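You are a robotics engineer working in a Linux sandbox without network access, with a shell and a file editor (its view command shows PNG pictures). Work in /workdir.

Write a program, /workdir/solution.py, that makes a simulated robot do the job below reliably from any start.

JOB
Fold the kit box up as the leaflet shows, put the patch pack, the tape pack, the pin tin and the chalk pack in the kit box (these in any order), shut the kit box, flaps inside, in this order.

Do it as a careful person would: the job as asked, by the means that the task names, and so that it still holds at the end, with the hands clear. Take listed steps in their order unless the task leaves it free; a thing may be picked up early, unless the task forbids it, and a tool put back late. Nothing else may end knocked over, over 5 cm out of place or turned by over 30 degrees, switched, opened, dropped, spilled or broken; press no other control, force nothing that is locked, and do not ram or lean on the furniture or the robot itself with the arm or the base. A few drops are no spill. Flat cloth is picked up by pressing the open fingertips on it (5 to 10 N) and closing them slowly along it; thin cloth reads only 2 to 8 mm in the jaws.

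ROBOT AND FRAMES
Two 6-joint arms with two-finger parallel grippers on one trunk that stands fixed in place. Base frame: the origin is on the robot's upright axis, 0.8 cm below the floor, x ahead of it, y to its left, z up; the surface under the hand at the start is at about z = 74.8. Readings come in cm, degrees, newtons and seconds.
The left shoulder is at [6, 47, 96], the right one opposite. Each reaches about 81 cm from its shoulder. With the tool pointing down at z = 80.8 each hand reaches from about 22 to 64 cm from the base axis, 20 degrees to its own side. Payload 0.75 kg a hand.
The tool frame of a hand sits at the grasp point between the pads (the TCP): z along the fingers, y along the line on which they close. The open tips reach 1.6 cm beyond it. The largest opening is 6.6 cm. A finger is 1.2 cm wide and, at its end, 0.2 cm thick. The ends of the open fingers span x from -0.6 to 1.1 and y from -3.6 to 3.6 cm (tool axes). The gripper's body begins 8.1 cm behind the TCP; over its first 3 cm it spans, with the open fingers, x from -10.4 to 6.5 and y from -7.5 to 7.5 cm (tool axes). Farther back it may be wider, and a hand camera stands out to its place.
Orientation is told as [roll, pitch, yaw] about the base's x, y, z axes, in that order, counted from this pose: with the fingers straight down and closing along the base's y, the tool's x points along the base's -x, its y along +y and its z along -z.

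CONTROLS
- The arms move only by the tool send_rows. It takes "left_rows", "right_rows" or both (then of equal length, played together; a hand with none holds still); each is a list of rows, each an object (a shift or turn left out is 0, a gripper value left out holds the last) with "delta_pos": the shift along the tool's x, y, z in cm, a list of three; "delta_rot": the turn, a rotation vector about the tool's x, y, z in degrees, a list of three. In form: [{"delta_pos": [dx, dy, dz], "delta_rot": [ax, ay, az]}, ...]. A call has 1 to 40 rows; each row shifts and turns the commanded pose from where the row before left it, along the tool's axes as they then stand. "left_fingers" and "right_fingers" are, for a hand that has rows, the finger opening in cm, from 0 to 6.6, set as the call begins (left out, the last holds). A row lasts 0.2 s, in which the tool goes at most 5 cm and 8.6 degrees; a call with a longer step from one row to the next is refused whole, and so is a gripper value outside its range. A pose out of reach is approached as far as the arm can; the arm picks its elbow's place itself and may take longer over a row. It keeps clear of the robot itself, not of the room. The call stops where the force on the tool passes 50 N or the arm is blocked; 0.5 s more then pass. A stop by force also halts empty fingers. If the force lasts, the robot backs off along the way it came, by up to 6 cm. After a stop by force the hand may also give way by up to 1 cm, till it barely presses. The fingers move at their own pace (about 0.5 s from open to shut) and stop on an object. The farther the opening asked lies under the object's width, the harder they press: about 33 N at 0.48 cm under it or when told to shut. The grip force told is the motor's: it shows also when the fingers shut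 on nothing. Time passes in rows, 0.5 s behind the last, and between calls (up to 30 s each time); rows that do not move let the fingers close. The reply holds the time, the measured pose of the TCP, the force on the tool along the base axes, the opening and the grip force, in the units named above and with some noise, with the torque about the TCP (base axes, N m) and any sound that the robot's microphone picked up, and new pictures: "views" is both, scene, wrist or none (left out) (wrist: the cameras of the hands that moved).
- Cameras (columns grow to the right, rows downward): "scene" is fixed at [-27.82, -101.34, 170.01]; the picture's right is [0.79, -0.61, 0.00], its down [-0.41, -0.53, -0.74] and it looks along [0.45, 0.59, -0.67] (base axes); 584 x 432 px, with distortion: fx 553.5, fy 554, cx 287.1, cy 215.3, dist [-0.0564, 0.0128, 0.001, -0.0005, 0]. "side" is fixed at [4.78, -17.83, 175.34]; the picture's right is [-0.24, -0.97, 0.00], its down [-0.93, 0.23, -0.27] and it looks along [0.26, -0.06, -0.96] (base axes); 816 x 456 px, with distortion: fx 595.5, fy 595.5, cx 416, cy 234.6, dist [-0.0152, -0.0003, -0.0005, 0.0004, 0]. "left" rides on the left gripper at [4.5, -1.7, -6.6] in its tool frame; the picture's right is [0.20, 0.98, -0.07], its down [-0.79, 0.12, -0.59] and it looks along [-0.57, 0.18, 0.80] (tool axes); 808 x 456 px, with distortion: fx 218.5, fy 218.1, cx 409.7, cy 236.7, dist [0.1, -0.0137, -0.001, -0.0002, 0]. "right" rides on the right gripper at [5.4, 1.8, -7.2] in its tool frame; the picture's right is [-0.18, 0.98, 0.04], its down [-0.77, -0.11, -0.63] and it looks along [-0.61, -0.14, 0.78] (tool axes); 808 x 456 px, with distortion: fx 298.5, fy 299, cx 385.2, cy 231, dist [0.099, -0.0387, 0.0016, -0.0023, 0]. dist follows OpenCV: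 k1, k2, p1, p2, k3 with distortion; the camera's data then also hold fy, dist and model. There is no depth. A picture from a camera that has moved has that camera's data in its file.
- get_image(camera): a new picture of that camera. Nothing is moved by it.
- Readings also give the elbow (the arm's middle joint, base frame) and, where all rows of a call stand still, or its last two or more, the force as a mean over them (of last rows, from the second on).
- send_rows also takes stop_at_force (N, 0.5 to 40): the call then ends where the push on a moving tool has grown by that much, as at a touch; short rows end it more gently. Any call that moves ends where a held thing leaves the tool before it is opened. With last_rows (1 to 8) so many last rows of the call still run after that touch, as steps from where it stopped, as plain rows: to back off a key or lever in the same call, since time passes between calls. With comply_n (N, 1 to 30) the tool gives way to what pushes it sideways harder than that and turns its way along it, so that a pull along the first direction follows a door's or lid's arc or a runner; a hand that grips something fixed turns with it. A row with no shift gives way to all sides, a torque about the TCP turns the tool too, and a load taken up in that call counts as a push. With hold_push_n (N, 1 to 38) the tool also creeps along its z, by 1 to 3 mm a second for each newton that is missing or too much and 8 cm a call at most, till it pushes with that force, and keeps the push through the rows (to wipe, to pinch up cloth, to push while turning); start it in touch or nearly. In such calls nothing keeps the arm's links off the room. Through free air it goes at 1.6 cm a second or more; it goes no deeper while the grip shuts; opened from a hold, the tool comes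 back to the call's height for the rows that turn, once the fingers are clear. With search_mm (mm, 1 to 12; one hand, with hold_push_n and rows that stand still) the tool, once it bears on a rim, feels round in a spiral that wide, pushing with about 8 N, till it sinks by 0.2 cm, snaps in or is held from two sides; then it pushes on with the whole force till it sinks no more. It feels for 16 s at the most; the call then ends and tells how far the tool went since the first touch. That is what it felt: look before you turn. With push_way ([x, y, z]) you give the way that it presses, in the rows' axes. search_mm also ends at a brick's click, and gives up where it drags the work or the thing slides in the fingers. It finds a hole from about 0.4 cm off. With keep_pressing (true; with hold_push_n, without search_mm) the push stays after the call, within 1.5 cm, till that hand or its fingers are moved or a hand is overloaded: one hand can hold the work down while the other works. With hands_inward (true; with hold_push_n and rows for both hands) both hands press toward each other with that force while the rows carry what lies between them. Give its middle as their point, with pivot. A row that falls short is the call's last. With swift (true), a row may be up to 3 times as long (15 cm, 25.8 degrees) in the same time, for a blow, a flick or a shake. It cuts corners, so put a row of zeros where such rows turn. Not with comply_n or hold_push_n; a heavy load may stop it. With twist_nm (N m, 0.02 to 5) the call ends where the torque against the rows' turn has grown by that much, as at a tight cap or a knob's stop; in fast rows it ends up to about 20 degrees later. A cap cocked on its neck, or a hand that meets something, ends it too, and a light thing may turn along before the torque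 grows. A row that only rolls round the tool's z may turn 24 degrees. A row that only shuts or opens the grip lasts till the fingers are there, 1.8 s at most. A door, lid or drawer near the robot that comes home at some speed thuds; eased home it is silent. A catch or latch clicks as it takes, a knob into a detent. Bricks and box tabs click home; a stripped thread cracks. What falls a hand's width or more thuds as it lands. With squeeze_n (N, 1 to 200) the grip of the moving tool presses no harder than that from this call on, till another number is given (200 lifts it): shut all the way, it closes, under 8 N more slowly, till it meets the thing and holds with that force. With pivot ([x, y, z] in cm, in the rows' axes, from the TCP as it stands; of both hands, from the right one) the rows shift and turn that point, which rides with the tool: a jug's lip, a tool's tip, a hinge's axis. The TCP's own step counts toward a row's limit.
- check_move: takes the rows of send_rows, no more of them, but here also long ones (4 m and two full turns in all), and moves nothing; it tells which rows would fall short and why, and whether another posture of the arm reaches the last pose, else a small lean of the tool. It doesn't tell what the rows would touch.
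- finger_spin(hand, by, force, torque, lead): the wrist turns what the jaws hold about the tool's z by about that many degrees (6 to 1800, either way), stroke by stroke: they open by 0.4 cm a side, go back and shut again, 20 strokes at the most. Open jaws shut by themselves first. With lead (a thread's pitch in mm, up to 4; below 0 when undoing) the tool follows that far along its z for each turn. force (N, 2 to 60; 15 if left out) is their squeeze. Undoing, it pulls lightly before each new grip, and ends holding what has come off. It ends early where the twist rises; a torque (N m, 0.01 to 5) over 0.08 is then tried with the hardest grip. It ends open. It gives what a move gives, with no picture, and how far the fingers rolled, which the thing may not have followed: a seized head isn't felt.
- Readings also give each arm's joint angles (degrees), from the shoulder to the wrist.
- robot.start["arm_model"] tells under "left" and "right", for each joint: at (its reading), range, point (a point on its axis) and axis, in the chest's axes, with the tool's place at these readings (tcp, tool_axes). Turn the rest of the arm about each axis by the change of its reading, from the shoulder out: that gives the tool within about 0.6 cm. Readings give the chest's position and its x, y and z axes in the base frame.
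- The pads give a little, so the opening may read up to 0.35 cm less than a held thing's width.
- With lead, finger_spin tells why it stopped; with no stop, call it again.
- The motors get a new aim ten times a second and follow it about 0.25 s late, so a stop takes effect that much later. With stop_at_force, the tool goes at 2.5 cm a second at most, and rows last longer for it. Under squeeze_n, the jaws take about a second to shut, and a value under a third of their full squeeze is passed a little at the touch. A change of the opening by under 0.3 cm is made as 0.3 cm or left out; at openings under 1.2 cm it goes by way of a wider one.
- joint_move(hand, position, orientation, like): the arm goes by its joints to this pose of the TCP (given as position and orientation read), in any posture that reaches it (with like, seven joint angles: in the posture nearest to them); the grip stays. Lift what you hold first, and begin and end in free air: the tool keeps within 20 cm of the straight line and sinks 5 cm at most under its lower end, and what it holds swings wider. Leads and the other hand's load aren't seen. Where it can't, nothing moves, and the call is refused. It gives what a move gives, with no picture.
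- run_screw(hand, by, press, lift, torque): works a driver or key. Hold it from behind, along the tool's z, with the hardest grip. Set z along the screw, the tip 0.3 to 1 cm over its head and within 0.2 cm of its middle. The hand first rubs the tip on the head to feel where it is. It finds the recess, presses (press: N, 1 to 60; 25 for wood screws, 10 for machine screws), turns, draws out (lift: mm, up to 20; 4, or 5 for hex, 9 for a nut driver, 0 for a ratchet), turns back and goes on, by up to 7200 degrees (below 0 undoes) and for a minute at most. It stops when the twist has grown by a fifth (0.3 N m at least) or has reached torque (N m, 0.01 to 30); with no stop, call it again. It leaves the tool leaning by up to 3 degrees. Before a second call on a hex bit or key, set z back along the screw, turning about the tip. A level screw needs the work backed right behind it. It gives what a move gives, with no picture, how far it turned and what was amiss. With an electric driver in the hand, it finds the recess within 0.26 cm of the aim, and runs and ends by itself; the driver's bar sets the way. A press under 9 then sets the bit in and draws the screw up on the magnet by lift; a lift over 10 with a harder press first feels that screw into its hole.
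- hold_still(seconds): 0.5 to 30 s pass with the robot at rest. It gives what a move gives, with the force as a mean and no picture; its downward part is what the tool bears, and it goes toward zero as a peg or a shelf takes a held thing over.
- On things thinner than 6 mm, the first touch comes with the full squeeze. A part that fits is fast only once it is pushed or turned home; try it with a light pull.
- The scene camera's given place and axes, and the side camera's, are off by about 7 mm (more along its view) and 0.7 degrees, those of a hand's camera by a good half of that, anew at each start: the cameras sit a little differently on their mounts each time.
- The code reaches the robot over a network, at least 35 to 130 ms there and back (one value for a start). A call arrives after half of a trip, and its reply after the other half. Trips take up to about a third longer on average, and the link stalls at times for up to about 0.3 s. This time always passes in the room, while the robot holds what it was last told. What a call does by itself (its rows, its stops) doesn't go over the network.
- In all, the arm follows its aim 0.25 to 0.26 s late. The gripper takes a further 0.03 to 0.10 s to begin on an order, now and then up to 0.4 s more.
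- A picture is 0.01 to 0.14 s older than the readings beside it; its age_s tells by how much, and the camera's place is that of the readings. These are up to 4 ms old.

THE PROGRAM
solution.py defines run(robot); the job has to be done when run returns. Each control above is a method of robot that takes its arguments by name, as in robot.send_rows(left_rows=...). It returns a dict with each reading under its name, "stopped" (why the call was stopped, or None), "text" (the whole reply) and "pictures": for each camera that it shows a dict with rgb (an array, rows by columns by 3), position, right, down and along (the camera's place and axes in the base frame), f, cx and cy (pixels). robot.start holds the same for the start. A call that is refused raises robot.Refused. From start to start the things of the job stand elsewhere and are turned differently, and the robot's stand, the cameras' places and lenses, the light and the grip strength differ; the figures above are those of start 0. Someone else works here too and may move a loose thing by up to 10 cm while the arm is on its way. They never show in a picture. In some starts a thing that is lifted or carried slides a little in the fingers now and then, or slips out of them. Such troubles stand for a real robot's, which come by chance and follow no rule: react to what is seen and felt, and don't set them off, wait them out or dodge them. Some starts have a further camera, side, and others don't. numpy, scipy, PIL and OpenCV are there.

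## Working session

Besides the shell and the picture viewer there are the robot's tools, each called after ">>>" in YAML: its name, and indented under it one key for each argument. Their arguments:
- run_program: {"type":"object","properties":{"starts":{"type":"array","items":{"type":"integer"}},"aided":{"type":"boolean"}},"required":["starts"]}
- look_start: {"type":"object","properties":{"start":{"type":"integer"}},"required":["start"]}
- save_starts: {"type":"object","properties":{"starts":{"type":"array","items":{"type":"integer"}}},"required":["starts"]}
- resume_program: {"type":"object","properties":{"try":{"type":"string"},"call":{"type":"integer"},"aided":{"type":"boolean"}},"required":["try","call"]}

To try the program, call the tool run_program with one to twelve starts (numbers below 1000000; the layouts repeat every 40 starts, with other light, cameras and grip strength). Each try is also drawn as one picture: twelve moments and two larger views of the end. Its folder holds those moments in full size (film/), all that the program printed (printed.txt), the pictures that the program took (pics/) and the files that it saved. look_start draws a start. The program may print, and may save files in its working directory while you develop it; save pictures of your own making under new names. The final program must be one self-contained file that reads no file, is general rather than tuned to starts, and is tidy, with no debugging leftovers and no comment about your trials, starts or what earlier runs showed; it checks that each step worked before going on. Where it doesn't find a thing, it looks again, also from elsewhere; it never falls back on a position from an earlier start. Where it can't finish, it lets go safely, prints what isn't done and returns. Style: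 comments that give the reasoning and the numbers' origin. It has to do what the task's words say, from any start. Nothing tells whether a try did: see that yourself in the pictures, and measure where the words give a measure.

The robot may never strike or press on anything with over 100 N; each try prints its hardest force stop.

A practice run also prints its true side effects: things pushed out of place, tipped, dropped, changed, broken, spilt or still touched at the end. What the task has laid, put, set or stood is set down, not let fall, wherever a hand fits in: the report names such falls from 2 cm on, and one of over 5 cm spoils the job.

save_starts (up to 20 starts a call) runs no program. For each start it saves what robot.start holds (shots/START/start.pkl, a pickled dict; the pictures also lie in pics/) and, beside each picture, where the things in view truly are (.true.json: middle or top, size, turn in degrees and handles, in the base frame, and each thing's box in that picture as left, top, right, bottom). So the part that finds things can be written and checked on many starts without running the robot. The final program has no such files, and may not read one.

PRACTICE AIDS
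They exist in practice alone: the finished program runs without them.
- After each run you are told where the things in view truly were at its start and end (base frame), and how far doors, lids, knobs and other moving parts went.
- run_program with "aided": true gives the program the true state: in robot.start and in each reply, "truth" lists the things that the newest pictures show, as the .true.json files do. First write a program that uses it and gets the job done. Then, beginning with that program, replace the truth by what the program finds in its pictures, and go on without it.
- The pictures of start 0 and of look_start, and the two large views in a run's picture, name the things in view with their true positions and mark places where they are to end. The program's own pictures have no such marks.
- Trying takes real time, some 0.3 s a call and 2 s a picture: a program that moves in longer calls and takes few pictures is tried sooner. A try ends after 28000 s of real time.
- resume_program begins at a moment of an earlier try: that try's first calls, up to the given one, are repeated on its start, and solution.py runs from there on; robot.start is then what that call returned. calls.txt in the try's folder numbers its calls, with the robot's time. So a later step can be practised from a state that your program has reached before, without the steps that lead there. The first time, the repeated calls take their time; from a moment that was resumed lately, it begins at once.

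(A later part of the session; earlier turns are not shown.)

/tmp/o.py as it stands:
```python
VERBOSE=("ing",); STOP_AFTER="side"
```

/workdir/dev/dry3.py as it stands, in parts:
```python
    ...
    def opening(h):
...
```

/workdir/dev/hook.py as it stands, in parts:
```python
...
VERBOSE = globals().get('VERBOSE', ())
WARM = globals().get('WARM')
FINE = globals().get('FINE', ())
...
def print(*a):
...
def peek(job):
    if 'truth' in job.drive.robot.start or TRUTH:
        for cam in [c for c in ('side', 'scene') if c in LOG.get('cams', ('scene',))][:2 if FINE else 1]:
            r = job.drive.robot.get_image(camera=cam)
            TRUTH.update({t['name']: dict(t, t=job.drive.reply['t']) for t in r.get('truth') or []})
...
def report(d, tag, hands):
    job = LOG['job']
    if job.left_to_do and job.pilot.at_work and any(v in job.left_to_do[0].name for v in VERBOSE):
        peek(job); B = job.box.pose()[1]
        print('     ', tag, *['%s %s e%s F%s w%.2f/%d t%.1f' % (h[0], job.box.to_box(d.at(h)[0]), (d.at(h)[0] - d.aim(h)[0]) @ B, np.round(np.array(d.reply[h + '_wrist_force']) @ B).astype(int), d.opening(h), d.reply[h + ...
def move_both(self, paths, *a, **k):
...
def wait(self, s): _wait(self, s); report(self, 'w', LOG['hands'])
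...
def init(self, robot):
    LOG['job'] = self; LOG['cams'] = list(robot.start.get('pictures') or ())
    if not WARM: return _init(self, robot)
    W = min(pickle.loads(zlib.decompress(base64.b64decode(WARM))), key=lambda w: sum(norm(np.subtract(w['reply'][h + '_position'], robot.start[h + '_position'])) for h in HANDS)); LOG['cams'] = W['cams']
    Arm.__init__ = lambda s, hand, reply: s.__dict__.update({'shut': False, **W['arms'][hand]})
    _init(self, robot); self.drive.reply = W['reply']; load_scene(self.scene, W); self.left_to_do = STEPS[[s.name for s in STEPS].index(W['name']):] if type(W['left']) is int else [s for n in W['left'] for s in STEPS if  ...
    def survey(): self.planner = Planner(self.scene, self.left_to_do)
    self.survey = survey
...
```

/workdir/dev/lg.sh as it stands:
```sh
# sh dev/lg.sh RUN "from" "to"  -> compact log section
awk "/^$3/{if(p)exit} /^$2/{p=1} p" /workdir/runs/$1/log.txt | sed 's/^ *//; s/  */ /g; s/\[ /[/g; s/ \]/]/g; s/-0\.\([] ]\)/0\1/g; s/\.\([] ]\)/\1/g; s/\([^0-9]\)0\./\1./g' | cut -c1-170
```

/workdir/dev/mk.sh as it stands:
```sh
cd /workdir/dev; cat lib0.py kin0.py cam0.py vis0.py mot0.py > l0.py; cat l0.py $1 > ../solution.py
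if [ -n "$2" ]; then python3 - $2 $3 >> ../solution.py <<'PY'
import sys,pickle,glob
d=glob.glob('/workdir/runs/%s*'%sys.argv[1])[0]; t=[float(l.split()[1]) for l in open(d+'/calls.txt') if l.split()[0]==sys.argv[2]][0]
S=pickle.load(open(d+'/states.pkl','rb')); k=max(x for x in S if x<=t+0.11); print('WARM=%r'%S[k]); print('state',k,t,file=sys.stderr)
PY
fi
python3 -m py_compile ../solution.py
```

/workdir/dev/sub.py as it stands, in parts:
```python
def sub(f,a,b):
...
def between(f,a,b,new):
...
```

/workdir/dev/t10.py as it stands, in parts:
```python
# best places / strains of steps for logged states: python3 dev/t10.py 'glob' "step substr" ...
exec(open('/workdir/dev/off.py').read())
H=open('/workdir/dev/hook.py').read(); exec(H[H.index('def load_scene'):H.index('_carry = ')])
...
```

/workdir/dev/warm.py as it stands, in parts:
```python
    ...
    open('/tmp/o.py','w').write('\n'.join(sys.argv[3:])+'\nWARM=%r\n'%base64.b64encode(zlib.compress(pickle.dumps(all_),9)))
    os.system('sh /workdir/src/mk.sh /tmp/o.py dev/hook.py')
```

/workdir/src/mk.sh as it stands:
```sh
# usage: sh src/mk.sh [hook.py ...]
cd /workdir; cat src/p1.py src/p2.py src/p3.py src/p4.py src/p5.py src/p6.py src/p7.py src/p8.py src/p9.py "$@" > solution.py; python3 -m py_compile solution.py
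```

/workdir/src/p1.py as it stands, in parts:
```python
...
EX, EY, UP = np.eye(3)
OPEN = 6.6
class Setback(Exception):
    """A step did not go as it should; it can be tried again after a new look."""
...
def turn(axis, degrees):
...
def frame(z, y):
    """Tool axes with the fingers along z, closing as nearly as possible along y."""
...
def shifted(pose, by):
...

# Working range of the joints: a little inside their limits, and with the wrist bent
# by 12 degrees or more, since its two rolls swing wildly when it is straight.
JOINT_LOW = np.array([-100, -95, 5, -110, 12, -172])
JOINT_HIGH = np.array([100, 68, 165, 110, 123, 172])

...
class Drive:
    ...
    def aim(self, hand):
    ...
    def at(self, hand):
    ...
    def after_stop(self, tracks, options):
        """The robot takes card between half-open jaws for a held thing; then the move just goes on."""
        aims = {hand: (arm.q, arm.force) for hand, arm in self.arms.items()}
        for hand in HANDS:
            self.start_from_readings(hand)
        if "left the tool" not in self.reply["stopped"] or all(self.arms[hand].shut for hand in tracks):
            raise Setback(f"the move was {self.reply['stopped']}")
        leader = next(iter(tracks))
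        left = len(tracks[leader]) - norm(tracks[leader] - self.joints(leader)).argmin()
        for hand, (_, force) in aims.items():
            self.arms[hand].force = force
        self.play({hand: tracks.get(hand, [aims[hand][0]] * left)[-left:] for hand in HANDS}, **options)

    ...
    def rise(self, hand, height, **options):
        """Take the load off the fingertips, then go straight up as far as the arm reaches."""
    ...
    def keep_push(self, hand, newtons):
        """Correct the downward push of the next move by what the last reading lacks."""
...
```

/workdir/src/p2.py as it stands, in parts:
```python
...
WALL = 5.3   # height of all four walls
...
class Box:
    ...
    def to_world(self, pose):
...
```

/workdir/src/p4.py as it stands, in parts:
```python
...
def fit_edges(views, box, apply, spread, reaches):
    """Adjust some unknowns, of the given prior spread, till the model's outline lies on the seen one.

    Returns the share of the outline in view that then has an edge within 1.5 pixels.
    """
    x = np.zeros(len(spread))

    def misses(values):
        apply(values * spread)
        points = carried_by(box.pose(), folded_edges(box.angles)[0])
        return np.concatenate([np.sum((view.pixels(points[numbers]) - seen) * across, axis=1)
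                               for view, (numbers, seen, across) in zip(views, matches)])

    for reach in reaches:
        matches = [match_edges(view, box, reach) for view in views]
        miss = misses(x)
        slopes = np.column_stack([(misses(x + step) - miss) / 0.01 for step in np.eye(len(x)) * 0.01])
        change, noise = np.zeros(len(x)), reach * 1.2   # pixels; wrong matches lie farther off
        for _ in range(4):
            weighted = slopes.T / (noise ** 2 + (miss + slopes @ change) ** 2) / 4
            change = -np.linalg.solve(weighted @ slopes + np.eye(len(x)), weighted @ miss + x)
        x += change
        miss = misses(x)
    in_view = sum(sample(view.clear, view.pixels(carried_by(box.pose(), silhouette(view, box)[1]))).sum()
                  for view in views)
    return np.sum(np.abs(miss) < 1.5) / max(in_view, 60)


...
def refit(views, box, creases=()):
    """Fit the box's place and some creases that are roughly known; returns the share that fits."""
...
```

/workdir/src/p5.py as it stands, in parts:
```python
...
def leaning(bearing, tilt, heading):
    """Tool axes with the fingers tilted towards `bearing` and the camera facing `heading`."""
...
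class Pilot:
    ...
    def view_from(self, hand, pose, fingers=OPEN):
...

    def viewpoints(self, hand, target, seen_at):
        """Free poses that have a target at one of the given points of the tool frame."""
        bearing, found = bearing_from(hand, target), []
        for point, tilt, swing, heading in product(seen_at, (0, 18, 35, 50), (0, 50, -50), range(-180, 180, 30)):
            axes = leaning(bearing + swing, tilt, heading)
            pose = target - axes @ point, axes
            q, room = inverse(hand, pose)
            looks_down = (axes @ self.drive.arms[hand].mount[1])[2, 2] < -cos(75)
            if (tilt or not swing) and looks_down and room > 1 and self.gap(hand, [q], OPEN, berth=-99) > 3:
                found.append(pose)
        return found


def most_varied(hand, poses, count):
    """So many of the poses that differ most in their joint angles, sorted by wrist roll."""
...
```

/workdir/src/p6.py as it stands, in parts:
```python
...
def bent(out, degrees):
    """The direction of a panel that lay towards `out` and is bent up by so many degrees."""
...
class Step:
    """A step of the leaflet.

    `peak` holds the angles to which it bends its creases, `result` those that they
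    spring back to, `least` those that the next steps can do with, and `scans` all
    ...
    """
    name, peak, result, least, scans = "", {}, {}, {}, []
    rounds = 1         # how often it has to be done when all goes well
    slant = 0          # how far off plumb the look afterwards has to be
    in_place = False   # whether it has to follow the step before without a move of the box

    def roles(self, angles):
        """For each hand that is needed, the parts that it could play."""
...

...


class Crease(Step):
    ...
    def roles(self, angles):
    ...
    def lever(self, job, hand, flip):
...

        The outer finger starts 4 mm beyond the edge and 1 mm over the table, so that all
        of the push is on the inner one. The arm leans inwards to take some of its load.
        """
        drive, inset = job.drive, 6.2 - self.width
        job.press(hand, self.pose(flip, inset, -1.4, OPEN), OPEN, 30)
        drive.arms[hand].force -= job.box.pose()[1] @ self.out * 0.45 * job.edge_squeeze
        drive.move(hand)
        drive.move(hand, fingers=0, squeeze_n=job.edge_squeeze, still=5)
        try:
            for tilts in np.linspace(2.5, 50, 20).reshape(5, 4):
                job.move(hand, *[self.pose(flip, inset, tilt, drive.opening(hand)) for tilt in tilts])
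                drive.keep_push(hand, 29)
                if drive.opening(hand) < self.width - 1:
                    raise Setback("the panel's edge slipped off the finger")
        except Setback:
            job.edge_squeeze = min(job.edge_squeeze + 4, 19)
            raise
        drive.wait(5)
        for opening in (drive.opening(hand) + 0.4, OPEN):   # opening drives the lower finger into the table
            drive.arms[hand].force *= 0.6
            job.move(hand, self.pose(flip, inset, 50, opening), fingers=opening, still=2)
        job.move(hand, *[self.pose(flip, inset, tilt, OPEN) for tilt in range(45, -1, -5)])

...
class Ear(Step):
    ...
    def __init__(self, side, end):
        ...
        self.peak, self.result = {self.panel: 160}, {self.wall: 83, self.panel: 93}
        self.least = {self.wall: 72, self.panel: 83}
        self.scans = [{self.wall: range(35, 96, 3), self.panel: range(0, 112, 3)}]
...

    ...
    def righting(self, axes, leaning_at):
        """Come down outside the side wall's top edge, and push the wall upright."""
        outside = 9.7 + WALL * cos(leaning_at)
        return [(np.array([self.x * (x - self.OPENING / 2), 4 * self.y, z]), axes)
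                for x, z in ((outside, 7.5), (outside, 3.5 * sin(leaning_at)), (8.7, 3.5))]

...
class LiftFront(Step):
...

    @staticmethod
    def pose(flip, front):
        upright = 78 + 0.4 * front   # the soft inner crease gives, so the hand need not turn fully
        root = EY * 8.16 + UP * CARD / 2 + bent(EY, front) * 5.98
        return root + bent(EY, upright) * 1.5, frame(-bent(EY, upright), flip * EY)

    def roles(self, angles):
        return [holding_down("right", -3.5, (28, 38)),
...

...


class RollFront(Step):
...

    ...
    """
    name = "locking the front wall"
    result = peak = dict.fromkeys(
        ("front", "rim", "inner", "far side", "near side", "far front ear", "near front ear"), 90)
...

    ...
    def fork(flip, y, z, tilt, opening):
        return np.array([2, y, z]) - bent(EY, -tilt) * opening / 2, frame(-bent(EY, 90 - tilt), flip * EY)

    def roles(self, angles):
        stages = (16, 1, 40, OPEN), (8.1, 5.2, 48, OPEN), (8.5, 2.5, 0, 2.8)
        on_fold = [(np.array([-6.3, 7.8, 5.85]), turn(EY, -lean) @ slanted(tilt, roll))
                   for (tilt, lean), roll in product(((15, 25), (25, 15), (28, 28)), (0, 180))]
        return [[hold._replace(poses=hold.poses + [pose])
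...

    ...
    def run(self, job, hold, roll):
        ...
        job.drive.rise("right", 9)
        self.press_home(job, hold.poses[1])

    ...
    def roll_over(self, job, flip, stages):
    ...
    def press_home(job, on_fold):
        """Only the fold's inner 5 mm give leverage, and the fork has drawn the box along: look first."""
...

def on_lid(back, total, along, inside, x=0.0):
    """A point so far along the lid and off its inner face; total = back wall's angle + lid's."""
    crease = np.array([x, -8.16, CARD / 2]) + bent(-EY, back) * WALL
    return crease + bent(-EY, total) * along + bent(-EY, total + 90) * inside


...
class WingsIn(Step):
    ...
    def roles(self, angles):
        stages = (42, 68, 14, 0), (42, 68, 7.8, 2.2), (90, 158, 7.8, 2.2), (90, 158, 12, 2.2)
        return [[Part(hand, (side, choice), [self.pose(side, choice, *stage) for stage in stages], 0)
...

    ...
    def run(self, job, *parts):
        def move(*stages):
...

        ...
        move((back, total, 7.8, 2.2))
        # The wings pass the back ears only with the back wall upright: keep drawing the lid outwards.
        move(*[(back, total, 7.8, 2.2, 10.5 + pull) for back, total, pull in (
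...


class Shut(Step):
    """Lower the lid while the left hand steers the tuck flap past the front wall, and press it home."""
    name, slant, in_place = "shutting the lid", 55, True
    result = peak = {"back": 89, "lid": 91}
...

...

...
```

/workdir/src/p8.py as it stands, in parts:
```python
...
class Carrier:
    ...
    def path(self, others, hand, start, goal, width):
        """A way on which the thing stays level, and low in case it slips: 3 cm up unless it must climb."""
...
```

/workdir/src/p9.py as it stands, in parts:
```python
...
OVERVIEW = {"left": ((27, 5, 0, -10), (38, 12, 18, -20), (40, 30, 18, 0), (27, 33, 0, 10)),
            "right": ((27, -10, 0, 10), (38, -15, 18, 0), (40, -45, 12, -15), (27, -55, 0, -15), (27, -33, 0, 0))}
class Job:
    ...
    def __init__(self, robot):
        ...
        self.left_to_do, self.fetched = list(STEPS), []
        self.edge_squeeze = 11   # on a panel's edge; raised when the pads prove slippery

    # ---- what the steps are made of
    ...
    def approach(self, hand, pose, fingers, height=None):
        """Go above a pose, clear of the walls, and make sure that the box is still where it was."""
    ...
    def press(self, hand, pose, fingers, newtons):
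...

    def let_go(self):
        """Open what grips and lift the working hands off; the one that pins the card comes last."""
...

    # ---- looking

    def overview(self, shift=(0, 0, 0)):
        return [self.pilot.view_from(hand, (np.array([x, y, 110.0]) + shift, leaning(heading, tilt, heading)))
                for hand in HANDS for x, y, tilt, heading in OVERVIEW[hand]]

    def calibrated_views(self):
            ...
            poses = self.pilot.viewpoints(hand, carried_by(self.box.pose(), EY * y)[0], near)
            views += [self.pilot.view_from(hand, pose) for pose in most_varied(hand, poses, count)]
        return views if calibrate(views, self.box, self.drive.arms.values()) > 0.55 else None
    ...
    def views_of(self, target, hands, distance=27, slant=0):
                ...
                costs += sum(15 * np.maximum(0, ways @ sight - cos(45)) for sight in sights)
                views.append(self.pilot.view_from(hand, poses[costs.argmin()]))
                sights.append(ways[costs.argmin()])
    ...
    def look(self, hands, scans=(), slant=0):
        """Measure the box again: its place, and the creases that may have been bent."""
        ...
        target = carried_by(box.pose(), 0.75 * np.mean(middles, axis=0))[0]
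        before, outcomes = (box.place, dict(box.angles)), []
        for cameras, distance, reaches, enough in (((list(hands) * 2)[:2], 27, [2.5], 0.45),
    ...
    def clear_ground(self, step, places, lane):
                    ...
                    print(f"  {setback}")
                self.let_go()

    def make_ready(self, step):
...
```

```bash
cd /workdir && for r in 057_start125 058_start125; do sh dev/lg.sh $r "folding" zzz | grep -E "w[0-9.]*/[1-9]|slipped|look " | sed 's/^m r //' | head -14; echo; done; cat src/p8.py
```

```text
m l [-12.5 19.7 0] e[-.2 .2 -.4] F[-1 1 2] w3.69/7 t.5 
m l [-25.1 26.5 3.6] e[0 .1 0] F[3 -2 -2] w3.69/6 t-.1 
m l [-25.2 26.6 3.1] e[-.1 .2 -.1] F[0 1 2] w3.69/6 t.2 
m l [-25 26.4 .5] e[0 0 .1] F[0 -1 1] w3.69/6 t.1 
[10.8 0 .2] e[-.2 0 0] F[2 -2 34] w6.27/8 t2.1 
[10.8 0 .8] e[-.1 0 0] F[4 0 33] w6.21/7 t-8.9 fs=13
the panel's edge slipped off the finger
[266] look .93 [42.8 -12.3 -19.5] d[0 0 .1] fs=0(0) |
[10.9 -.1 .2] e[-.1 -.1 0] F[4 -2 37] w6.16/8 t2.1 
[10.9 -.1 .8] e[.1 -.1 0] F[6 3 35] w6.11/8 t-9.0 fs=13
the panel's edge slipped off the finger
[302] look .90 [42.8 -12.2 -19.5] d[0 0 0] fs=1(0) |
[10.9 -.1 .2] e[-.1 -.1 0] F[0 -4 33] w6.24/8 t2.1 
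[10.8 -.1 .8] e[0 -.1 0] F[4 -1 30] w6.19/8 t-9.0 fs=13

m l [-12.3 19.7 .2] e[0 .2 -.2] F[0 2 2] w3.69/7 t.2 
m l [-25.1 26.6 3.6] e[0 .1 0] F[4 -3 -2] w3.69/6 t.2 
m l [-25.2 26.6 3] e[-.1 .2 -.2] F[0 1 1] w3.69/6 t.1 
m l [-25 26.4 .5] e[0 0 .1] F[0 0 1] w3.69/7 t.2 
[11.3 .1 .3] e[.3 .1 .1] F[7 -1 25] w5.10/15 t1.3 
[11.3 0 .8] e[1 0 .1] F[16 7 26] w5.07/15 t-9.9 fs=12
[11.1 0 1.3] e[1 0 .1] F[15 7 28] w5.02/17 t-19.9 fs=22
[10.9 0 1.7] e[1 0 .2] F[14 6 29] w4.94/17 t-29.5 fs=31
[10.6 -.1 2.1] e[.9 -.1 .2] F[13 4 25] w4.91/16 t-39.2 fs=41
[10.1 -.1 2.4] e[.8 -.1 .3] F[14 5 27] w4.89/16 t-49.1 fs=51
w r [10 -.1 2.4] e[.7 -.1 .3] F[11 1 28] w4.89/16 t-49.3 
[10.1 -.1 2.7] e[.8 -.1 .6] F[5 -2 19] w4.21/14 t-50.5 
[282] look .92 [42.3 -11.9 -20.6] d[-.5 .3 -1] fs=28(26) |
[10.2 0 .3] e[.1 0 .1] F[1 -1 30] w5.90/3 t.4 

# ---------------------------------------------------------------- carrying the things

SQUEEZE = 9   # holds the heaviest pack many times over and leaves no mark on it

Transfer = namedtuple("Transfer", "hand pick width path target strain")


def grasps(name, thing):
    """Grips (hand, its pose in the thing's axes, those axes, width, dislike).

    Tilting the hand along the pads adds up to 15 cm of reach. If that is not enough
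    it leans a further 12 degrees away from its shoulder, which the pads can take up.
    """
    length, width = SIZES[name]
    for hand, spin, roll in product(HANDS, (0, 30, 60) if name == "pin tin" else (0,), (0, 180, 90, 270)):
        along, across = (width, length) if roll % 180 else (length, width)
        bearing = bearing_from(hand, thing.middle) - thing.heading - spin
        for tilt, lean in product((0, 15, -15, 30, -30, 42, -42), (0, 12)) if across < 6 else ():
            level = turn(UP, roll) @ turn(EY, tilt) @ POINTING_DOWN
            nearer_end = -level[:, 2] * (1, 1, 0) * 0.2 * along * (abs(tilt) > 40 and name != "pin tin")
            grip = (UP * (1.1 + 0.03 * lean) + level[:, 2] * 0.7 + nearer_end,
                    turn([sin(bearing), -cos(bearing), 0], lean) @ level)
            yield hand, grip, turn(UP, thing.heading + spin), across, 4 * (1 - cos(tilt)) + lean


def before_pick(pick):
    """From here the thing shows between the open fingers."""
    return shifted(pick, UP * 2 - pick[1][:, 2] * 7)


class Carrier:
    """Plans and makes the move of one thing to the best of some targets (x, y, heading)."""

    def __init__(self, job, name, targets, level, dislike):
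        self.job, self.scene, self.name = job, job.scene, name
        self.targets, self.level, self.dislike = targets, level, dislike

    def hand_strain(self, others, hand, poses, opening):
        spheres = hand_spheres(opening)
        centres = carried_by(poses, spheres)
        loose, fixed = ((gaps - spheres[:, 3]).min(axis=-1)
                        for gaps in (others.query(centres)[0], self.scene.room.gap(centres)))
        return strain(inverse(hand, poses)[1] + 0.5) + strain(2 * loose + 2.4) + strain(fixed + 1.5)

    def path(self, others, hand, start, goal, width):
        """A way on which the thing stays level, and low in case it slips: 3 cm up unless it must climb."""
        held = (self.scene.things[self.name].cloud() - start[0]) @ start[1]
        spheres = np.vstack([hand_spheres(width), np.column_stack([held, np.full(len(held), 1.3)])])
        heights = np.array([3.2, 7.2, 11, 16, 22])
        swing = Rotation.from_matrix(goal[1] @ start[1].T).as_rotvec()[2]
        for way_round in (swing, swing - np.copysign(2 * np.pi, swing)):
            share = np.linspace(0, 1, 3 + int(max(norm(goal[0] - start[0]) / 1.5, abs(way_round) * 8)))
            points = start[0] + np.outer(share, goal[0] - start[0])
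            axes = about(2, way_round * share) @ start[1]
            centres = carried_by((points, axes), spheres) + UP * heights[:, None, None, None]
            gaps = np.minimum(others.query(centres)[0], self.scene.room.gap(centres)) - spheres[:, 3]
            lowest = np.minimum(gaps.min(axis=-1), 0).argmax(axis=0)
            points += np.outer(ndimage.maximum_filter1d(heights[lowest], 5), UP)
            q, room = inverse(hand, (points, axes))
            if room.min() > -0.3 and np.abs(np.diff(q, axis=0)).max() < 0.6:
                return list(zip(points, axes)) + [goal]
        return None

    def plan(self):
        others, picks, pairs = self.scene.card_and_things(without=self.name), [], []
        thing = self.scene.things[self.name]
        for hand, grip, lying, width, dislike in grasps(self.name, thing):
            pick = thing.middle + lying @ grip[0], lying @ grip[1]
            detour = min(norm(inverse(hand, pick)[0] - self.job.drive.arms[hand].q), 0.6)
            cost = max(self.hand_strain(others, hand, pose, min(width + 2, OPEN)) for pose in (pick, before_pick(pick)))
            picks.append((cost + dislike + 4 * detour, hand, pick, grip, width))
        origins, turns = place_pose(self.targets, self.level)
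        for cost, hand, pick, grip, width in sorted(picks, key=lambda p: p[0])[:16]:
            goals = origins + turns @ grip[0], turns @ grip[1]
            costs = cost + self.dislike + self.hand_strain(others, hand, goals, width + 0.6)
            pairs += [Transfer(hand, pick, width, (goals[0][i], goals[1][i]), self.targets[i], costs[i])
                      for i in np.argsort(costs)[:2]]
        for pair in sorted(pairs, key=lambda p: p.strain):
            path = self.path(others, pair.hand, pair.pick, pair.path, pair.width)
            if path:
                return pair._replace(path=path)
        raise Setback(f"no way was found to carry the {self.name}")

    def close_in(self):
        """Look from right before the thing till it lies where it was last seen."""
        for _ in range(4):
            plan, before = self.plan(), self.scene.things[self.name]
            self.job.pilot.make_room(plan.hand)
            view = self.job.pilot.view_from(plan.hand, before_pick(plan.pick))
            if not self.scene.find([view], self.name, within=12):
                self.job.look_for(self.name)
            if norm(self.scene.things[self.name].middle - before.middle) < 1.5:
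                break
        return self.plan()

    def run(self):
        drive, (hand, pick, width, path, target, _) = self.job.drive, self.close_in()
        self.job.pilot.make_room(hand)
        self.job.pilot.travel(hand, before_pick(pick), min(width + 2, OPEN))
        self.job.pilot.at_work.add(hand)
        drive.move(hand, shifted(pick, UP * 2.6))
        drive.settle(hand)
        drive.move(hand, pick, step=0.5)
        if drive.at(hand)[0][2] > pick[0][2] + 0.7:
            raise Setback(f"a finger came down on the {self.name}")
        drive.move(hand, fingers=0, squeeze_n=SQUEEZE, still=5)
        if abs(drive.opening(hand) - width) > 0.9:
            raise Setback(f"the {self.name} is not properly between the fingers")
        try:
            self.carry(hand, path, width)
        except Setback:
            self.turn_back(hand, [pick, *path[:-1]], width)
            raise
        drive.move(hand, fingers=drive.opening(hand) + 0.8, still=3)
        self.scene.things[self.name] = Thing(np.append(target[:2], self.level), target[2], *SIZES[self.name])

    def carry(self, hand, path, width):
        drive = self.job.drive
        drive.move(hand, *path[:-1], step=2, views="wrist")
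        self.job.check_place(View(drive, hand))
        drive.move(hand, shifted(path[-1], UP * 2.8))
        drive.settle(hand)
        drive.move(hand, path[-1], step=0.5)
        if drive.opening(hand) < width - 1.5:
            raise Setback(f"the {self.name} slipped out")
        if drive.at(hand)[0][2] > path[-1][0][2] + 1:
            raise Setback(f"the {self.name} came down on something")

    def turn_back(self, hand, path, width):
        """Return the thing to where it lay; if it has slipped out, note where to look for it."""
        drive = self.job.drive
        drive.wait(1)
        here = drive.at(hand)[0]
        if drive.opening(hand) < width - 1.5:
            fallen = np.append(here[:2], self.scene.box.table)
            self.scene.things[self.name] = self.scene.things[self.name]._replace(middle=fallen)
        else:
            nearest = np.argmin([norm(point - here) for point, _ in path])
            drive.move(hand, *path[nearest::-1], step=1)


def reach_down(hand, points):
    return inverse(hand, (points, POINTING_DOWN))[1]


def set_aside(job, name, ground_now, ground_later):
    """Put a thing off the ground that is needed, where the left hand can take it from straight above.

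    Ground that is needed later will do as a stage, at the price of another move.
    """
    scene, thing = job.scene, job.scene.things[name]
    spots = map_grid(2, scene.box.table).reshape(-1, 3)
    gaps = scene.room.inside(spots), scene.room.gap(spots + UP), scene.card_and_things(without=name).query(spots)[0]
    now, later = (strain(2 * (cKDTree(ground).query(spots)[0] - thing.radius - BERTH))
                  for ground in (ground_now, ground_later))
    dislike = (sum(strain(1.5 * (gap - thing.radius)) for gap in gaps) + now + np.minimum(later, 8)
               + strain(reach_down("left", spots) + 1) + norm(spots - thing.middle) / 10)
    best = np.unique([np.argsort(dislike + strain(reach_down(hand, spots) + 4))[:90] for hand in HANDS])
    targets = np.array([(*spots[i, :2], heading) for i in best for heading in range(0, 360, 30)])
    Carrier(job, name, targets, scene.box.table, np.repeat(dislike[best], 12)).run()


class Pack(Step):
    """Set a thing down in its quarter of the box, or as near to that as there is room."""
    rounds = 2
    # The floor that is left when 1 cm is kept free for the wings and 2 cm for the tuck flap's swing.
    LOW, HIGH = np.array([-7.4, -6.6]), np.array([7.4, 5.4])

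    def __init__(self, thing, slot):
        self.name, self.thing, self.slot = f"packing the {thing}", thing, np.array(slot)

    def roles(self, angles):
        return [[Part("left", None, [(np.append(self.slot[:2], 1), slanted(-8, roll))], 4) for roll in (90, 180, 270)]]

    def overhang(self, points):
        return np.maximum(self.LOW - points[..., :2], points[..., :2] - self.HIGH).max(axis=(-1, -2))

    def shortfall(self, scene):
        return 99 * (self.thing not in scene.packed)

    def run(self, job, _):
        if self.thing not in job.scene.things:
            job.look_for(self.thing)
        box, offsets = job.box, np.arange(-9, 9.1, 0.75)
        slots = self.slot + np.array(list(product(offsets, offsets, (0, 90, 180, 270))))
        outlines = carried_by(place_pose(slots, CARD), Thing(np.zeros(3), 0, *SIZES[self.thing]).cloud())
        fits = self.overhang(outlines) < 0
        slots, outlines = slots[fits], outlines[fits]
        gaps = job.scene.card_and_things(without=self.thing).query(carried_by(box.pose(), outlines[:, 1::2]))[0]
        crosswise = np.abs(sin(slots[:, 2] - self.slot[2])) * np.subtract(*SIZES[self.thing])
        dislike = 3 * norm((slots - self.slot)[:, :2]) + 3 * crosswise + 60 * np.maximum(0, 0.9 - gaps.min(axis=1))
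        targets = np.column_stack([carried_by(box.pose(), slots)[:, :2], slots[:, 2] + box.place[2]])
        Carrier(job, self.thing, targets, box.table + CARD, dislike).run()
        job.let_go()
        job.scene.find(job.look(["left"]), self.thing, within=4)
        thing = job.scene.things[self.thing]
        thing = thing._replace(middle=box.to_box(thing.middle), heading=thing.heading - box.place[2])
        if self.overhang(thing.cloud()) < 1:
            del job.scene.things[self.thing]
            job.scene.packed[self.thing] = thing
```

```bash
cd /workdir; sh dev/lg.sh 060_start132 "locking" zzz | grep -v "^w " | grep -B22 -A3 "held thing left" | cut -c1-120 | tail -14;  sh dev/lg.sh 060_start132 "locking" zzz | grep -v "^w " | grep -B70 "1846. heard" | grep -E "^m l|=" | cut -c1-120 | tail -12
```

```text
m l [2.9 6.7 7.1] e[.9 .1 1.6] F[-11 12 19] w4.54/0 t-46.5 ffe=103 nfe=100
m l [2.6 7.1 4.7] e[.6 .6 .1] F[-4 5 2] w4.24/0 t-29.7 fr=81
m l [2.4 6.9 3.9] e[.4 .4 -.2] F[3 -1 0] w3.96/0 t-22.1 in=80 ffe=88 ns=87
m l [2.1 6.8 3.4] e[.1 .3 -.2] F[-4 4 2] w3.67/0 t-14.8 fr=86 ri=42 in=87 nfe=89
m l [2.1 6.8 2.9] e[.1 .2 -.2] F[-5 4 2] w3.42/0 t-4.8 ri=45 in=93 ns=85
m l [2.1 7 2.8] e[.1 .1 .3] F[-5 6 7] w2.71/2 t-.1 fr=89 in=102
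m l [2.1 7.2 1.6] e[.1 .1 -.1] F[1 0 2] w2.52/0 t.1 ri=52 in=108
m l [1.9 7.5 1.3] e[-.1 0 -.4] F[9 -10 -4] w1.63/0 t-.0 in=115
m l [1.9 7.8 1.3] e[-.1 -.1 -.4] F[10 -10 0] w.85/11 t-.3 ri=59 in=120 ns=87
m r [.1 -3.7 9.3] e[.1 -.2 -.2] F[0 -1 -3] w.00/25 t-.1 
the move was stopped in row 36 (left hand): the held thing left the tool; the commanded pose is now the measured one
m l [1.8 7.9 1.3] e[0 0 0] F[-2 1 1] w2.82/0 t-.0 ri=54 in=107
m l [1.8 7.9 8.9] e[0 0 -.1] F[5 -6 0] w2.85/1 t-.0 fr=86 ri=44 in=98
m r [-6.8 .2 19.8] e[0 0 -.2] F[0 1 -3] w.00/26 t-.9 
m l [2.5 7 3.8] e[.5 .4 .1] F[-4 5 3] w3.57/0 t-14.9 ri=40 in=85 ffe=89 ns=86 nfe=91
m l [2.5 6.9 3.3] e[.5 .3 .2] F[-6 5 2] w3.29/0 t-4.9 ri=43 in=93
m l [2.4 7.2 2.8] e[.4 .3 .3] F[-5 7 3] w2.79/0 t-.0 ri=46 in=102
m l [2.3 7.4 1.6] e[.3 .3 -.1] F[3 -3 3] w2.25/0 t.1 ri=51 in=111
m l [2.3 7.7 1.6] e[.3 .2 -.1] F[5 -6 -4] w1.66/0 t.1 in=117
m l [2.1 8 1.6] e[.1 .1 -.1] F[9 -10 0] w.84/15 t.1 ri=58 in=121
m r [-6.2 8 5.9] e[.1 .2 0] F[-1 -1 24] w.00/18 t-25.1 in=118
m r [-6.2 8.2 5.9] e[.1 .2 .1] F[0 -2 41] w.00/17 t-24.9 in=112
m r [-6.3 7.5 5.7] e[0 -.1 -.2] F[0 -3 33] w.00/18 t-24.4 ri=69
m r [-6.3 7.4 5.7] e[0 -.1 -.2] F[1 -4 39] w.00/18 t-24.1 in=109
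m l [1.6 8 1.9] e[.1 0 .2] F[7 -7 -1] w2.86/0 t-.3 ri=53 in=102
m l [1.7 8.2 8.9] e[.2 .3 -.1] F[1 1 -3] w2.88/1 t.1 ri=50
```

```bash
cd /workdir && grep -E "look .* ri=" runs/053*/log.txt runs/060*/log.txt | sed -E 's/runs\/0([0-9]+)_start([0-9]+).*look ([0-9.]+).*(fr=.*in=[0-9]*\([0-9?]*\)).*/\2 \3 \4/' | grep -v -E "^13[26]"; cat dev/sub.py; sed -n '/^def agreement/,/^def find_things/p' src/p4.py | sed -n '/^def seems_moved/,$p' | head -90
```

```text
123 0.61 fr=90(89) ri=88(78) in=99(100)
124 0.01 fr=20(51) ri=0(31) in=65(79)
124 0.00 fr=20(51) ri=0(31) in=65(79)
124 0.68 fr=89(89) ri=60(79) in=95(99)
126 0.62 fr=58(51) ri=0(0) in=69(70)
126 0.57 fr=90(89) ri=86(87) in=97(91)
130 0.69 fr=89(89) ri=59(80) in=95(99)
134 0.72 fr=89(89) ri=88(78) in=99(100)
134 0.68 fr=89(89) ri=88(78) in=99(100)
134 0.67 fr=89(89) ri=88(75) in=99(103)
135 0.61 fr=91(89) ri=88(87) in=99(91)
138 0.70 fr=89(89) ri=88(86) in=98(92)
142 0.16 fr=81(51) ri=84(31) in=95(82)
142 0.13 fr=83(51) ri=85(31) in=94(82)
142 0.71 fr=89(89) ri=88(89) in=98(89)
def sub(f,a,b):
    f='/workdir/'+(f if '/' in f else f'src/{f}.py'); s=open(f).read(); assert s.count(a)==1,(f,a,s.count(a)); open(f,'w').write(s.replace(a,b))
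def between(f,a,b,new):
    f='/workdir/'+(f if '/' in f else f'src/{f}.py'); s=open(f).read(); assert s.count(a)==1,(f,a,s.count(a)); i=s.index(a); j=s.index(b,i+1) if b else len(s); open(f,'w').write(s[:i]+new+s[j:])
def seems_moved(view, box):
    """Whether a view shows the box clearly better at some other place than at the known one."""
    here, score = box.place, outline_score([view], box, 0.6)
    outline = view.pixels(carried_by(box.pose(), silhouette(view, box)[1]))
    if score > 0.22 * sample(view.clear, outline).sum():
        return False
    search_place([view], box, 12, 30)
    better = outline_score([view], box, 0.6) > 2 * score + 12 and norm((box.place - here) * (1, 1, 0.2)) > 1.5
    box.place = here
    return better


def refit(views, box, creases=()):
    """Fit the box's place and some creases that are roughly known; returns the share that fits."""
    place, angles = box.place, dict(box.angles)

    def apply(x):
        box.place = place + x[:3]
        box.angles.update({name: angles[name] + change for name, change in zip(creases, x[3:])})

    return fit_edges(views, box, apply, np.array([0.7, 0.7, 2] + [3] * len(creases)), (3, 2, 1.3, 0.8, 0.6))


def track(views, box, scans, reach):
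    """Find the box's place, then the best of each scan's combinations of angles, and refit them all."""
    creases = [name for scan in scans for name in scan]
    creases += [name for name in PANELS if hangs_on(name, ["back"]) and box.angles[name] > 15 and name not in creases]
    search_place(views, box, reach, 3 + 3 * reach, [name for scan in scans for name in scan if np.ptp(scan[name]) > 45])
    for scan in scans:
        scores, expected = {}, np.array([box.angles[name] for name in scan])
        for angles in product(*scan.values()):   # a hidden panel keeps the angle that is expected
            box.angles.update(zip(scan, angles))
            scores[angles] = sum(agreement(view, box) for view in views) - 0.03 * np.abs(angles - expected).sum()
        box.angles.update(zip(scan, max(scores, key=scores.get)))
    return refit(views, box, creases)


# ---------------------------------------------------------------- finding the things, mapping the table

# Usual length and width; each varies by some percent. All four are about 2 cm high.
SIZES = {"patch pack": (5.5, 5.5), "tape pack": (7.8, 3.9), "chalk pack": (5.2, 3.8), "pin tin": (4.7, 4.7)}
TIN_LABEL = 0.72   # diameter of the label over that of the tin
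MAP_LOW, MAP_HIGH = np.array([0, -85]), np.array([90, 65])


class Thing(namedtuple("Thing", "middle heading length width")):
    """A pack or the tin as it lies: the middle of its underside, and the way of its length."""

    @property
    def radius(self):
        return np.hypot(self.length, self.width) / 2

    def cloud(self):
        local = np.array(list(product(np.linspace(-0.5, 0.5, 8), np.linspace(-0.5, 0.5, 6), (0.2, 1.8))))
        return carried_by((self.middle, turn(UP, self.heading)), local * (self.length, self.width, 1))


def map_grid(cell, height):
    x, y = np.meshgrid(*(np.arange(low, high, cell) for low, high in zip(MAP_LOW, MAP_HIGH)), indexing="ij")
    return np.dstack([x, y, np.full_like(x, height, float)])


def votes(views, names, cell, heights):
    """For each mark and map cell, the share of the views that show it there at all heights.

    Steep views count most. Where no view reaches, the share is 0.
    """
    grids = [np.float32(map_grid(cell, height)) for height in heights]
    marked, seen = dict.fromkeys(names, 0.0), 0.03
    for view in views:
        pixels = [np.float32(view.pixels(grid)) for grid in grids]
        sight = np.float32(view.pose()[0]) - grids[0]
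        weight = (sight[..., 2] / norm(sight)) ** 4 * np.all([sample(view.clear, p) for p in pixels], axis=0)
        seen = seen + weight
        for name in names:
            marked[name] += weight * np.all([sample(np.uint8(view.marks[name]), p) for p in pixels], axis=0)
    return {name: marked[name] / seen for name in names}


def blobs(mask, cell):
    """Map points of each blob in a mask, and of each pair of them: a label parts a pack in two."""
    labels, _ = ndimage.label(ndimage.binary_opening(ndimage.binary_closing(mask)))
    parts = [np.float32(MAP_LOW + (np.argwhere(labels[window] == number) + [w.start for w in window]) * cell)
             for number, window in enumerate(ndimage.find_objects(labels), start=1)]
    parts = [part for part in parts if len(part) * cell ** 2 > 1.5]
    return parts + [np.vstack(pair) for pair in combinations(parts, 2) if norm(pair[0][0] - pair[1][0]) < 9]


def find_things(views, expected, level, within, cell=0.2):
```

```bash
cd /workdir && cat > /tmp/e.py <<'E'
import sys; sys.path.insert(0,'/workdir/dev')
from sub import *
sub('p1',"JOINT_HIGH = np.array([100, 68, 165, 110, 123, 172])","JOINT_HIGH = np.array([100, 68, 152, 110, 123, 172])")
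sub('p1',"""# Working range of the joints: a little inside their limits, and with the wrist bent
# by 12 degrees or more, since its two rolls swing wildly when it is straight.""","""# Working range of the joints: a little inside their limits, the hand 20 cm or more from its shoulder,
# and the wrist bent by 12 degrees or more, since its two rolls swing wildly when it is straight.""")
sub('p1',"""        if "left the tool" not in self.reply["stopped"] or all(self.arms[hand].shut for hand in tracks):
            raise Setback(f"the move was {self.reply['stopped']}")
""","""        why = self.reply["stopped"]
        if "left the tool" not in why or any(self.arms[hand].shut for hand in HANDS if hand + " hand" in why):
            raise Setback(f"the move was {why}")
""")
between('p6',"        The outer finger starts 4 mm beyond","        drive.wait(5)\n        for opening in",'''        The outer finger starts 4 mm beyond the edge and 1 mm over the table, so that all
        of the push is on the inner one. That one slips if the squeeze passes a third of
        the push. So the arm leans inwards to take some of its load, and the squeeze is
        eased as the hand tips, since the push then shuts the jaws too.
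        """
        drive, inset = job.drive, 6.2 - self.width
        job.press(hand, self.pose(flip, inset, -1.4, OPEN), OPEN, 30)
        drive.arms[hand].force -= job.box.pose()[1] @ self.out * 4
        drive.move(hand)
        drive.move(hand, fingers=0, squeeze_n=9, still=5)
        for tilts, squeeze in zip(np.linspace(2.4, 48, 20).reshape(5, 4), (6, 3, 1.5, 1.5, 1.5)):
            drive.keep_push(hand, 29)
            job.move(hand, *[self.pose(flip, inset, tilt, drive.opening(hand)) for tilt in tilts], squeeze_n=squeeze)
            if drive.opening(hand) < self.width - 0.6:
                raise Setback("the panel's edge slipped off the finger")
''')
sub('p6',"self.pose(flip, inset, 50, opening), fingers","self.pose(flip, inset, 48, opening), fingers")
sub('p9',"        self.edge_squeeze = 11   # on a panel's edge; raised when the pads prove slippery\n","")
sub('p6',"self.least = {self.wall: 72, self.panel: 83}","self.least = {self.wall: 72, self.panel: 86}")
sub('p6','''"""Come down outside the side wall's top edge, and push the wall upright."""''','''"""Come down outside the side wall's top edge, well clear of the ear, and push the wall upright."""''')
sub('p6',"4 * self.y, z]), axes)","1 + 3 * self.y, z]), axes)")
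sub('p6',"np.array([2, y, z]) - bent","np.array([3, y, z]) - bent")
sub('p6',"np.array([-6.3, 7.8, 5.85])","np.array([-7, 7.75, 5.85])")
sub('p6',"((15, 25), (25, 15), (28, 28))","((15, 28), (30, 15), (28, 28))")
sub('p6',"        self.press_home(job, hold.poses[1])","        self.press_home(job, hold.poses[1], roll.choice)")
sub('p6','''    name = "locking the front wall"
''','''    name, may_unfold = "locking the front wall", True
''')
sub('p6','''    rounds = 1         # how often it has to be done when all goes well
    slant = 0          # how far off plumb the look afterwards has to be
    in_place = False   # whether it has to follow the step before without a move of the box
''','''    rounds = 1           # how often it has to be done when all goes well
    slant = 0            # how far off plumb the look afterwards has to be
    in_place = False     # whether it has to follow the step before without a move of the box
    may_unfold = False   # whether card may spring up between the jaws as they let go
''')
between('p6',"    @staticmethod\n    def press_home","\n\ndef on_lid",'''    def press_home(self, job, on_fold, flip):
        """Only the fold's inner 5 mm give leverage, and the fork has drawn the box along: look first.

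        The fork's grip would hold the inner wall up, so it bears down too. The robot stops at 50 N.
        """
        drive, clicks = job.drive, job.drive.clicks
        refit([job.approach("right", on_fold, 0)], job.box)
        for across in (0, -0.25, 0.25):
            drive.press("right", job.box.to_world(shifted(on_fold, EY * across)), 15)
            for push, fork_push in ((22, 0), (28, 0), (33, 0), (37, 8), (39, 16), (40, 23), (41, 29), (41, 33)):
                if drive.at("right")[0][2] > job.box.table + WALL - 0.6:   # or else it has slid off
                    drive.keep_push("right", push)
                drive.keep_push("left", fork_push)
                drive.move_both({hand: [drive.aim(hand)] for hand in HANDS}, still=2)
                drive.wait(2)
            drive.arms["left"].force = np.zeros(3)
            drive.move("left", drive.at("left"))
            drive.move("left", fingers=1.6, still=2)
            drive.wait(5)
            job.box.clicked |= drive.clicks > clicks
            drive.rise("right", 3)
            if drive.clicks > clicks:
                return
            self.roll_over(job, flip, self.OVER[-2:])
''')
between('p9',"    def let_go(self):","    # ---- looking",'''    def let_go(self, wide=False):
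        """Open what grips and lift the working hands off; the lower one pins the card, so it comes last."""
        drive = self.drive
        for hand in sorted(self.pilot.at_work, key=lambda h: -drive.at(h)[0][2]):
            for _ in range(3):
                try:
                    grips = drive.arms[hand].shut or drive.reply[hand + "_gripper_force"] > 3
                    if drive.opening(hand) > 0.1 and (grips or wide):
                        drive.arms[hand].force *= 0.3
                        drive.move(hand, fingers=OPEN if wide else drive.opening(hand) + 2, still=2)
                    drive.rise(hand, max(2, self.box.table + (14 if wide else 9) - drive.aim(hand)[0][2]))
                    break
                except Setback as setback:
                    print(f"  while letting go, {setback}")
        self.pilot.at_work.clear()

''')
sub('p9',"                self.let_go()\n                self.look(hands","                self.let_go(step.may_unfold)\n                self.look(hands")
sub('p5',"    def viewpoints(self",'''    def views_from(self, hand, poses):
        """One view more or less does not matter, so those that cannot be had are left out."""
        views = []
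        for pose in poses:
            try:
                views.append(self.view_from(hand, pose))
            except Setback as setback:
                print(f"  a view is left out: {setback}")
        return views

    def viewpoints(self''')
sub('p9',"""        return [self.pilot.view_from(hand, (np.array([x, y, 110.0]) + shift, leaning(heading, tilt, heading)))
                for hand in HANDS for x, y, tilt, heading in OVERVIEW[hand]]
""","""        poses = {hand: [(np.array([x, y, 110.0]) + shift, leaning(heading, tilt, heading))
                        for x, y, tilt, heading in OVERVIEW[hand]] for hand in HANDS}
        return [view for hand in HANDS for view in self.pilot.views_from(hand, poses[hand])]
""")
sub('p9',"views += [self.pilot.view_from(hand, pose) for pose in most_varied(hand, poses, count)]","views += self.pilot.views_from(hand, most_varied(hand, poses, count))")
sub('p9',"views.append(self.pilot.view_from(hand, poses[costs.argmin()]))","views += self.pilot.views_from(hand, [poses[costs.argmin()]])")
sub('p9',"            for reach in reaches:\n","            for reach in reaches if views else ():\n")
sub('p9',"before, outcomes = (box.place, dict(box.angles)), []","before = box.place, dict(box.angles)\n        outcomes = [(0, *before)]")
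between('p6',"    @staticmethod\n    def pose(side, choice, back","    def roles(self, angles):\n        stages = (42",'''    @staticmethod
    def pose(side, choice, back, total, x, inside, drag=0):
        tilt, flip = choice
        axes = frame(turn(EX, side * tilt) @ bent(-side * EX, -62), flip * np.array([side, 0.15, 0]))
        return on_lid(back, total, 10.5, inside, side * x) + EY * drag, axes

''')
between('p6',"        # The wings pass the back ears only","\n\nclass Shut",'''        move(*[(back, total, 7.8, 2.2, drag) for back, total, drag in (
            (60, 92, 0), (75, 110, 1), (85, 122, 2), (90, 131, 3), (90, 139, 4), (90, 148, 5), (90, 158, 6))])
        job.drive.wait(8)
        for part in parts:
            job.drive.arms[part.hand].force = np.zeros(3)
        move((90, 158, 12, 2.2, 6))
        job.box.place = job.box.place + job.box.pose()[1] @ EY * 6
''')
sub('p6',"(90, 158, 7.8, 2.2), (90, 158, 12, 2.2)","(90, 158, 7.8, 2.2, 6), (90, 158, 12, 2.2, 6)")
E
python3 /tmp/e.py && sh src/mk.sh && python3 dev/t10.py '060_start13[248],060_start142,053_start130' bringing shutting; cat dev/off.py | head -20
```

```text
130 bring 0.0@[42, -14, -52] n109  shutt 0.0@[32, -24, 0] n778 
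132 bring 0.0@[36, -12, -52] n63  shutt 0.0@[30, -24, -8] n620 
134 bring 0.0@[44, -14, -52] n63  shutt 0.0@[38, -18, 0] n610 
138 bring 0.7@[36, -14, -52] n61  shutt 0.0@[30, -20, 0] n810 
142 bring 0.0@[36, -16, -52] n89  shutt 0.0@[34, -24, 0] n819 
# offline helpers: load src + pickled views
import pickle,types,sys,glob,time,os
for p in '123456789':
    if os.path.exists(f'/workdir/src/p{p}.py'): exec(compile(open(f'/workdir/src/p{p}.py').read(),f'/workdir/src/p{p}.py','exec'))
np.set_printoptions(precision=2,suppress=True,linewidth=170)
def mkviews(D,arms):
    V=[]
    for d in D:
        v=View.__new__(View); v.__dict__.update(d); v.arm=arms[d['arm']]
        if v.rgb.ndim<3: v.rgb=cv2.imdecode(v.rgb,1); v.clear=cv2.imdecode(v.clear,0)
        v.note_mat()
        V.append(v)
    return V
def survey(st):
    D,M,T=pickle.load(open(f'/workdir/runs/044_start{st}/views.pkl','rb'))
    arms={h:types.SimpleNamespace(hand=h,offset=np.zeros(6),mount=M[h],mat_colours=[]) for h in HANDS}
    return mkviews(D,arms),arms,T
def tile(ims,cols,name='m'):
    ims=list(ims); ims+=[ims[0]*0]*(-len(ims)%cols)
    cv2.imwrite(f'/workdir/pics/{name}.png',np.vstack([np.hstack(ims[k:k+cols]) for k in range(0,len(ims),cols)])[...,::-1])
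```

```bash
cd /workdir && cat > /tmp/e.py <<'E'
import sys; sys.path.insert(0,'/workdir/dev')
from sub import *
sub('dev/hook.py',"""    if job.left_to_do and job.pilot.at_work and any(v in job.left_to_do[0].name for v in VERBOSE):
        peek(job); B = job.box.pose()[1]""","""    if job.left_to_do and job.pilot.at_work:
        if any(v in job.left_to_do[0].name for v in VERBOSE): peek(job)
        B = job.box.pose()[1]""")
sub('dev/hook.py',"    if not WARM: return","    if not WARM or robot.start['t'] < 1: return")
sub('dev/hook.py',"[:2 if FINE else 1]","[:2 if job.left_to_do and any(v in job.left_to_do[0].name for v in FINE) else 1]")
E
python3 /tmp/e.py; python3 dev/warm.py 060_start138 "bringing" 'VERBOSE=("locking","bringing","shutting")' 'FINE=("bringing",)'
```

```text
060_start138 call 1722 t 2298.9 bringing the lid's wings inside
```

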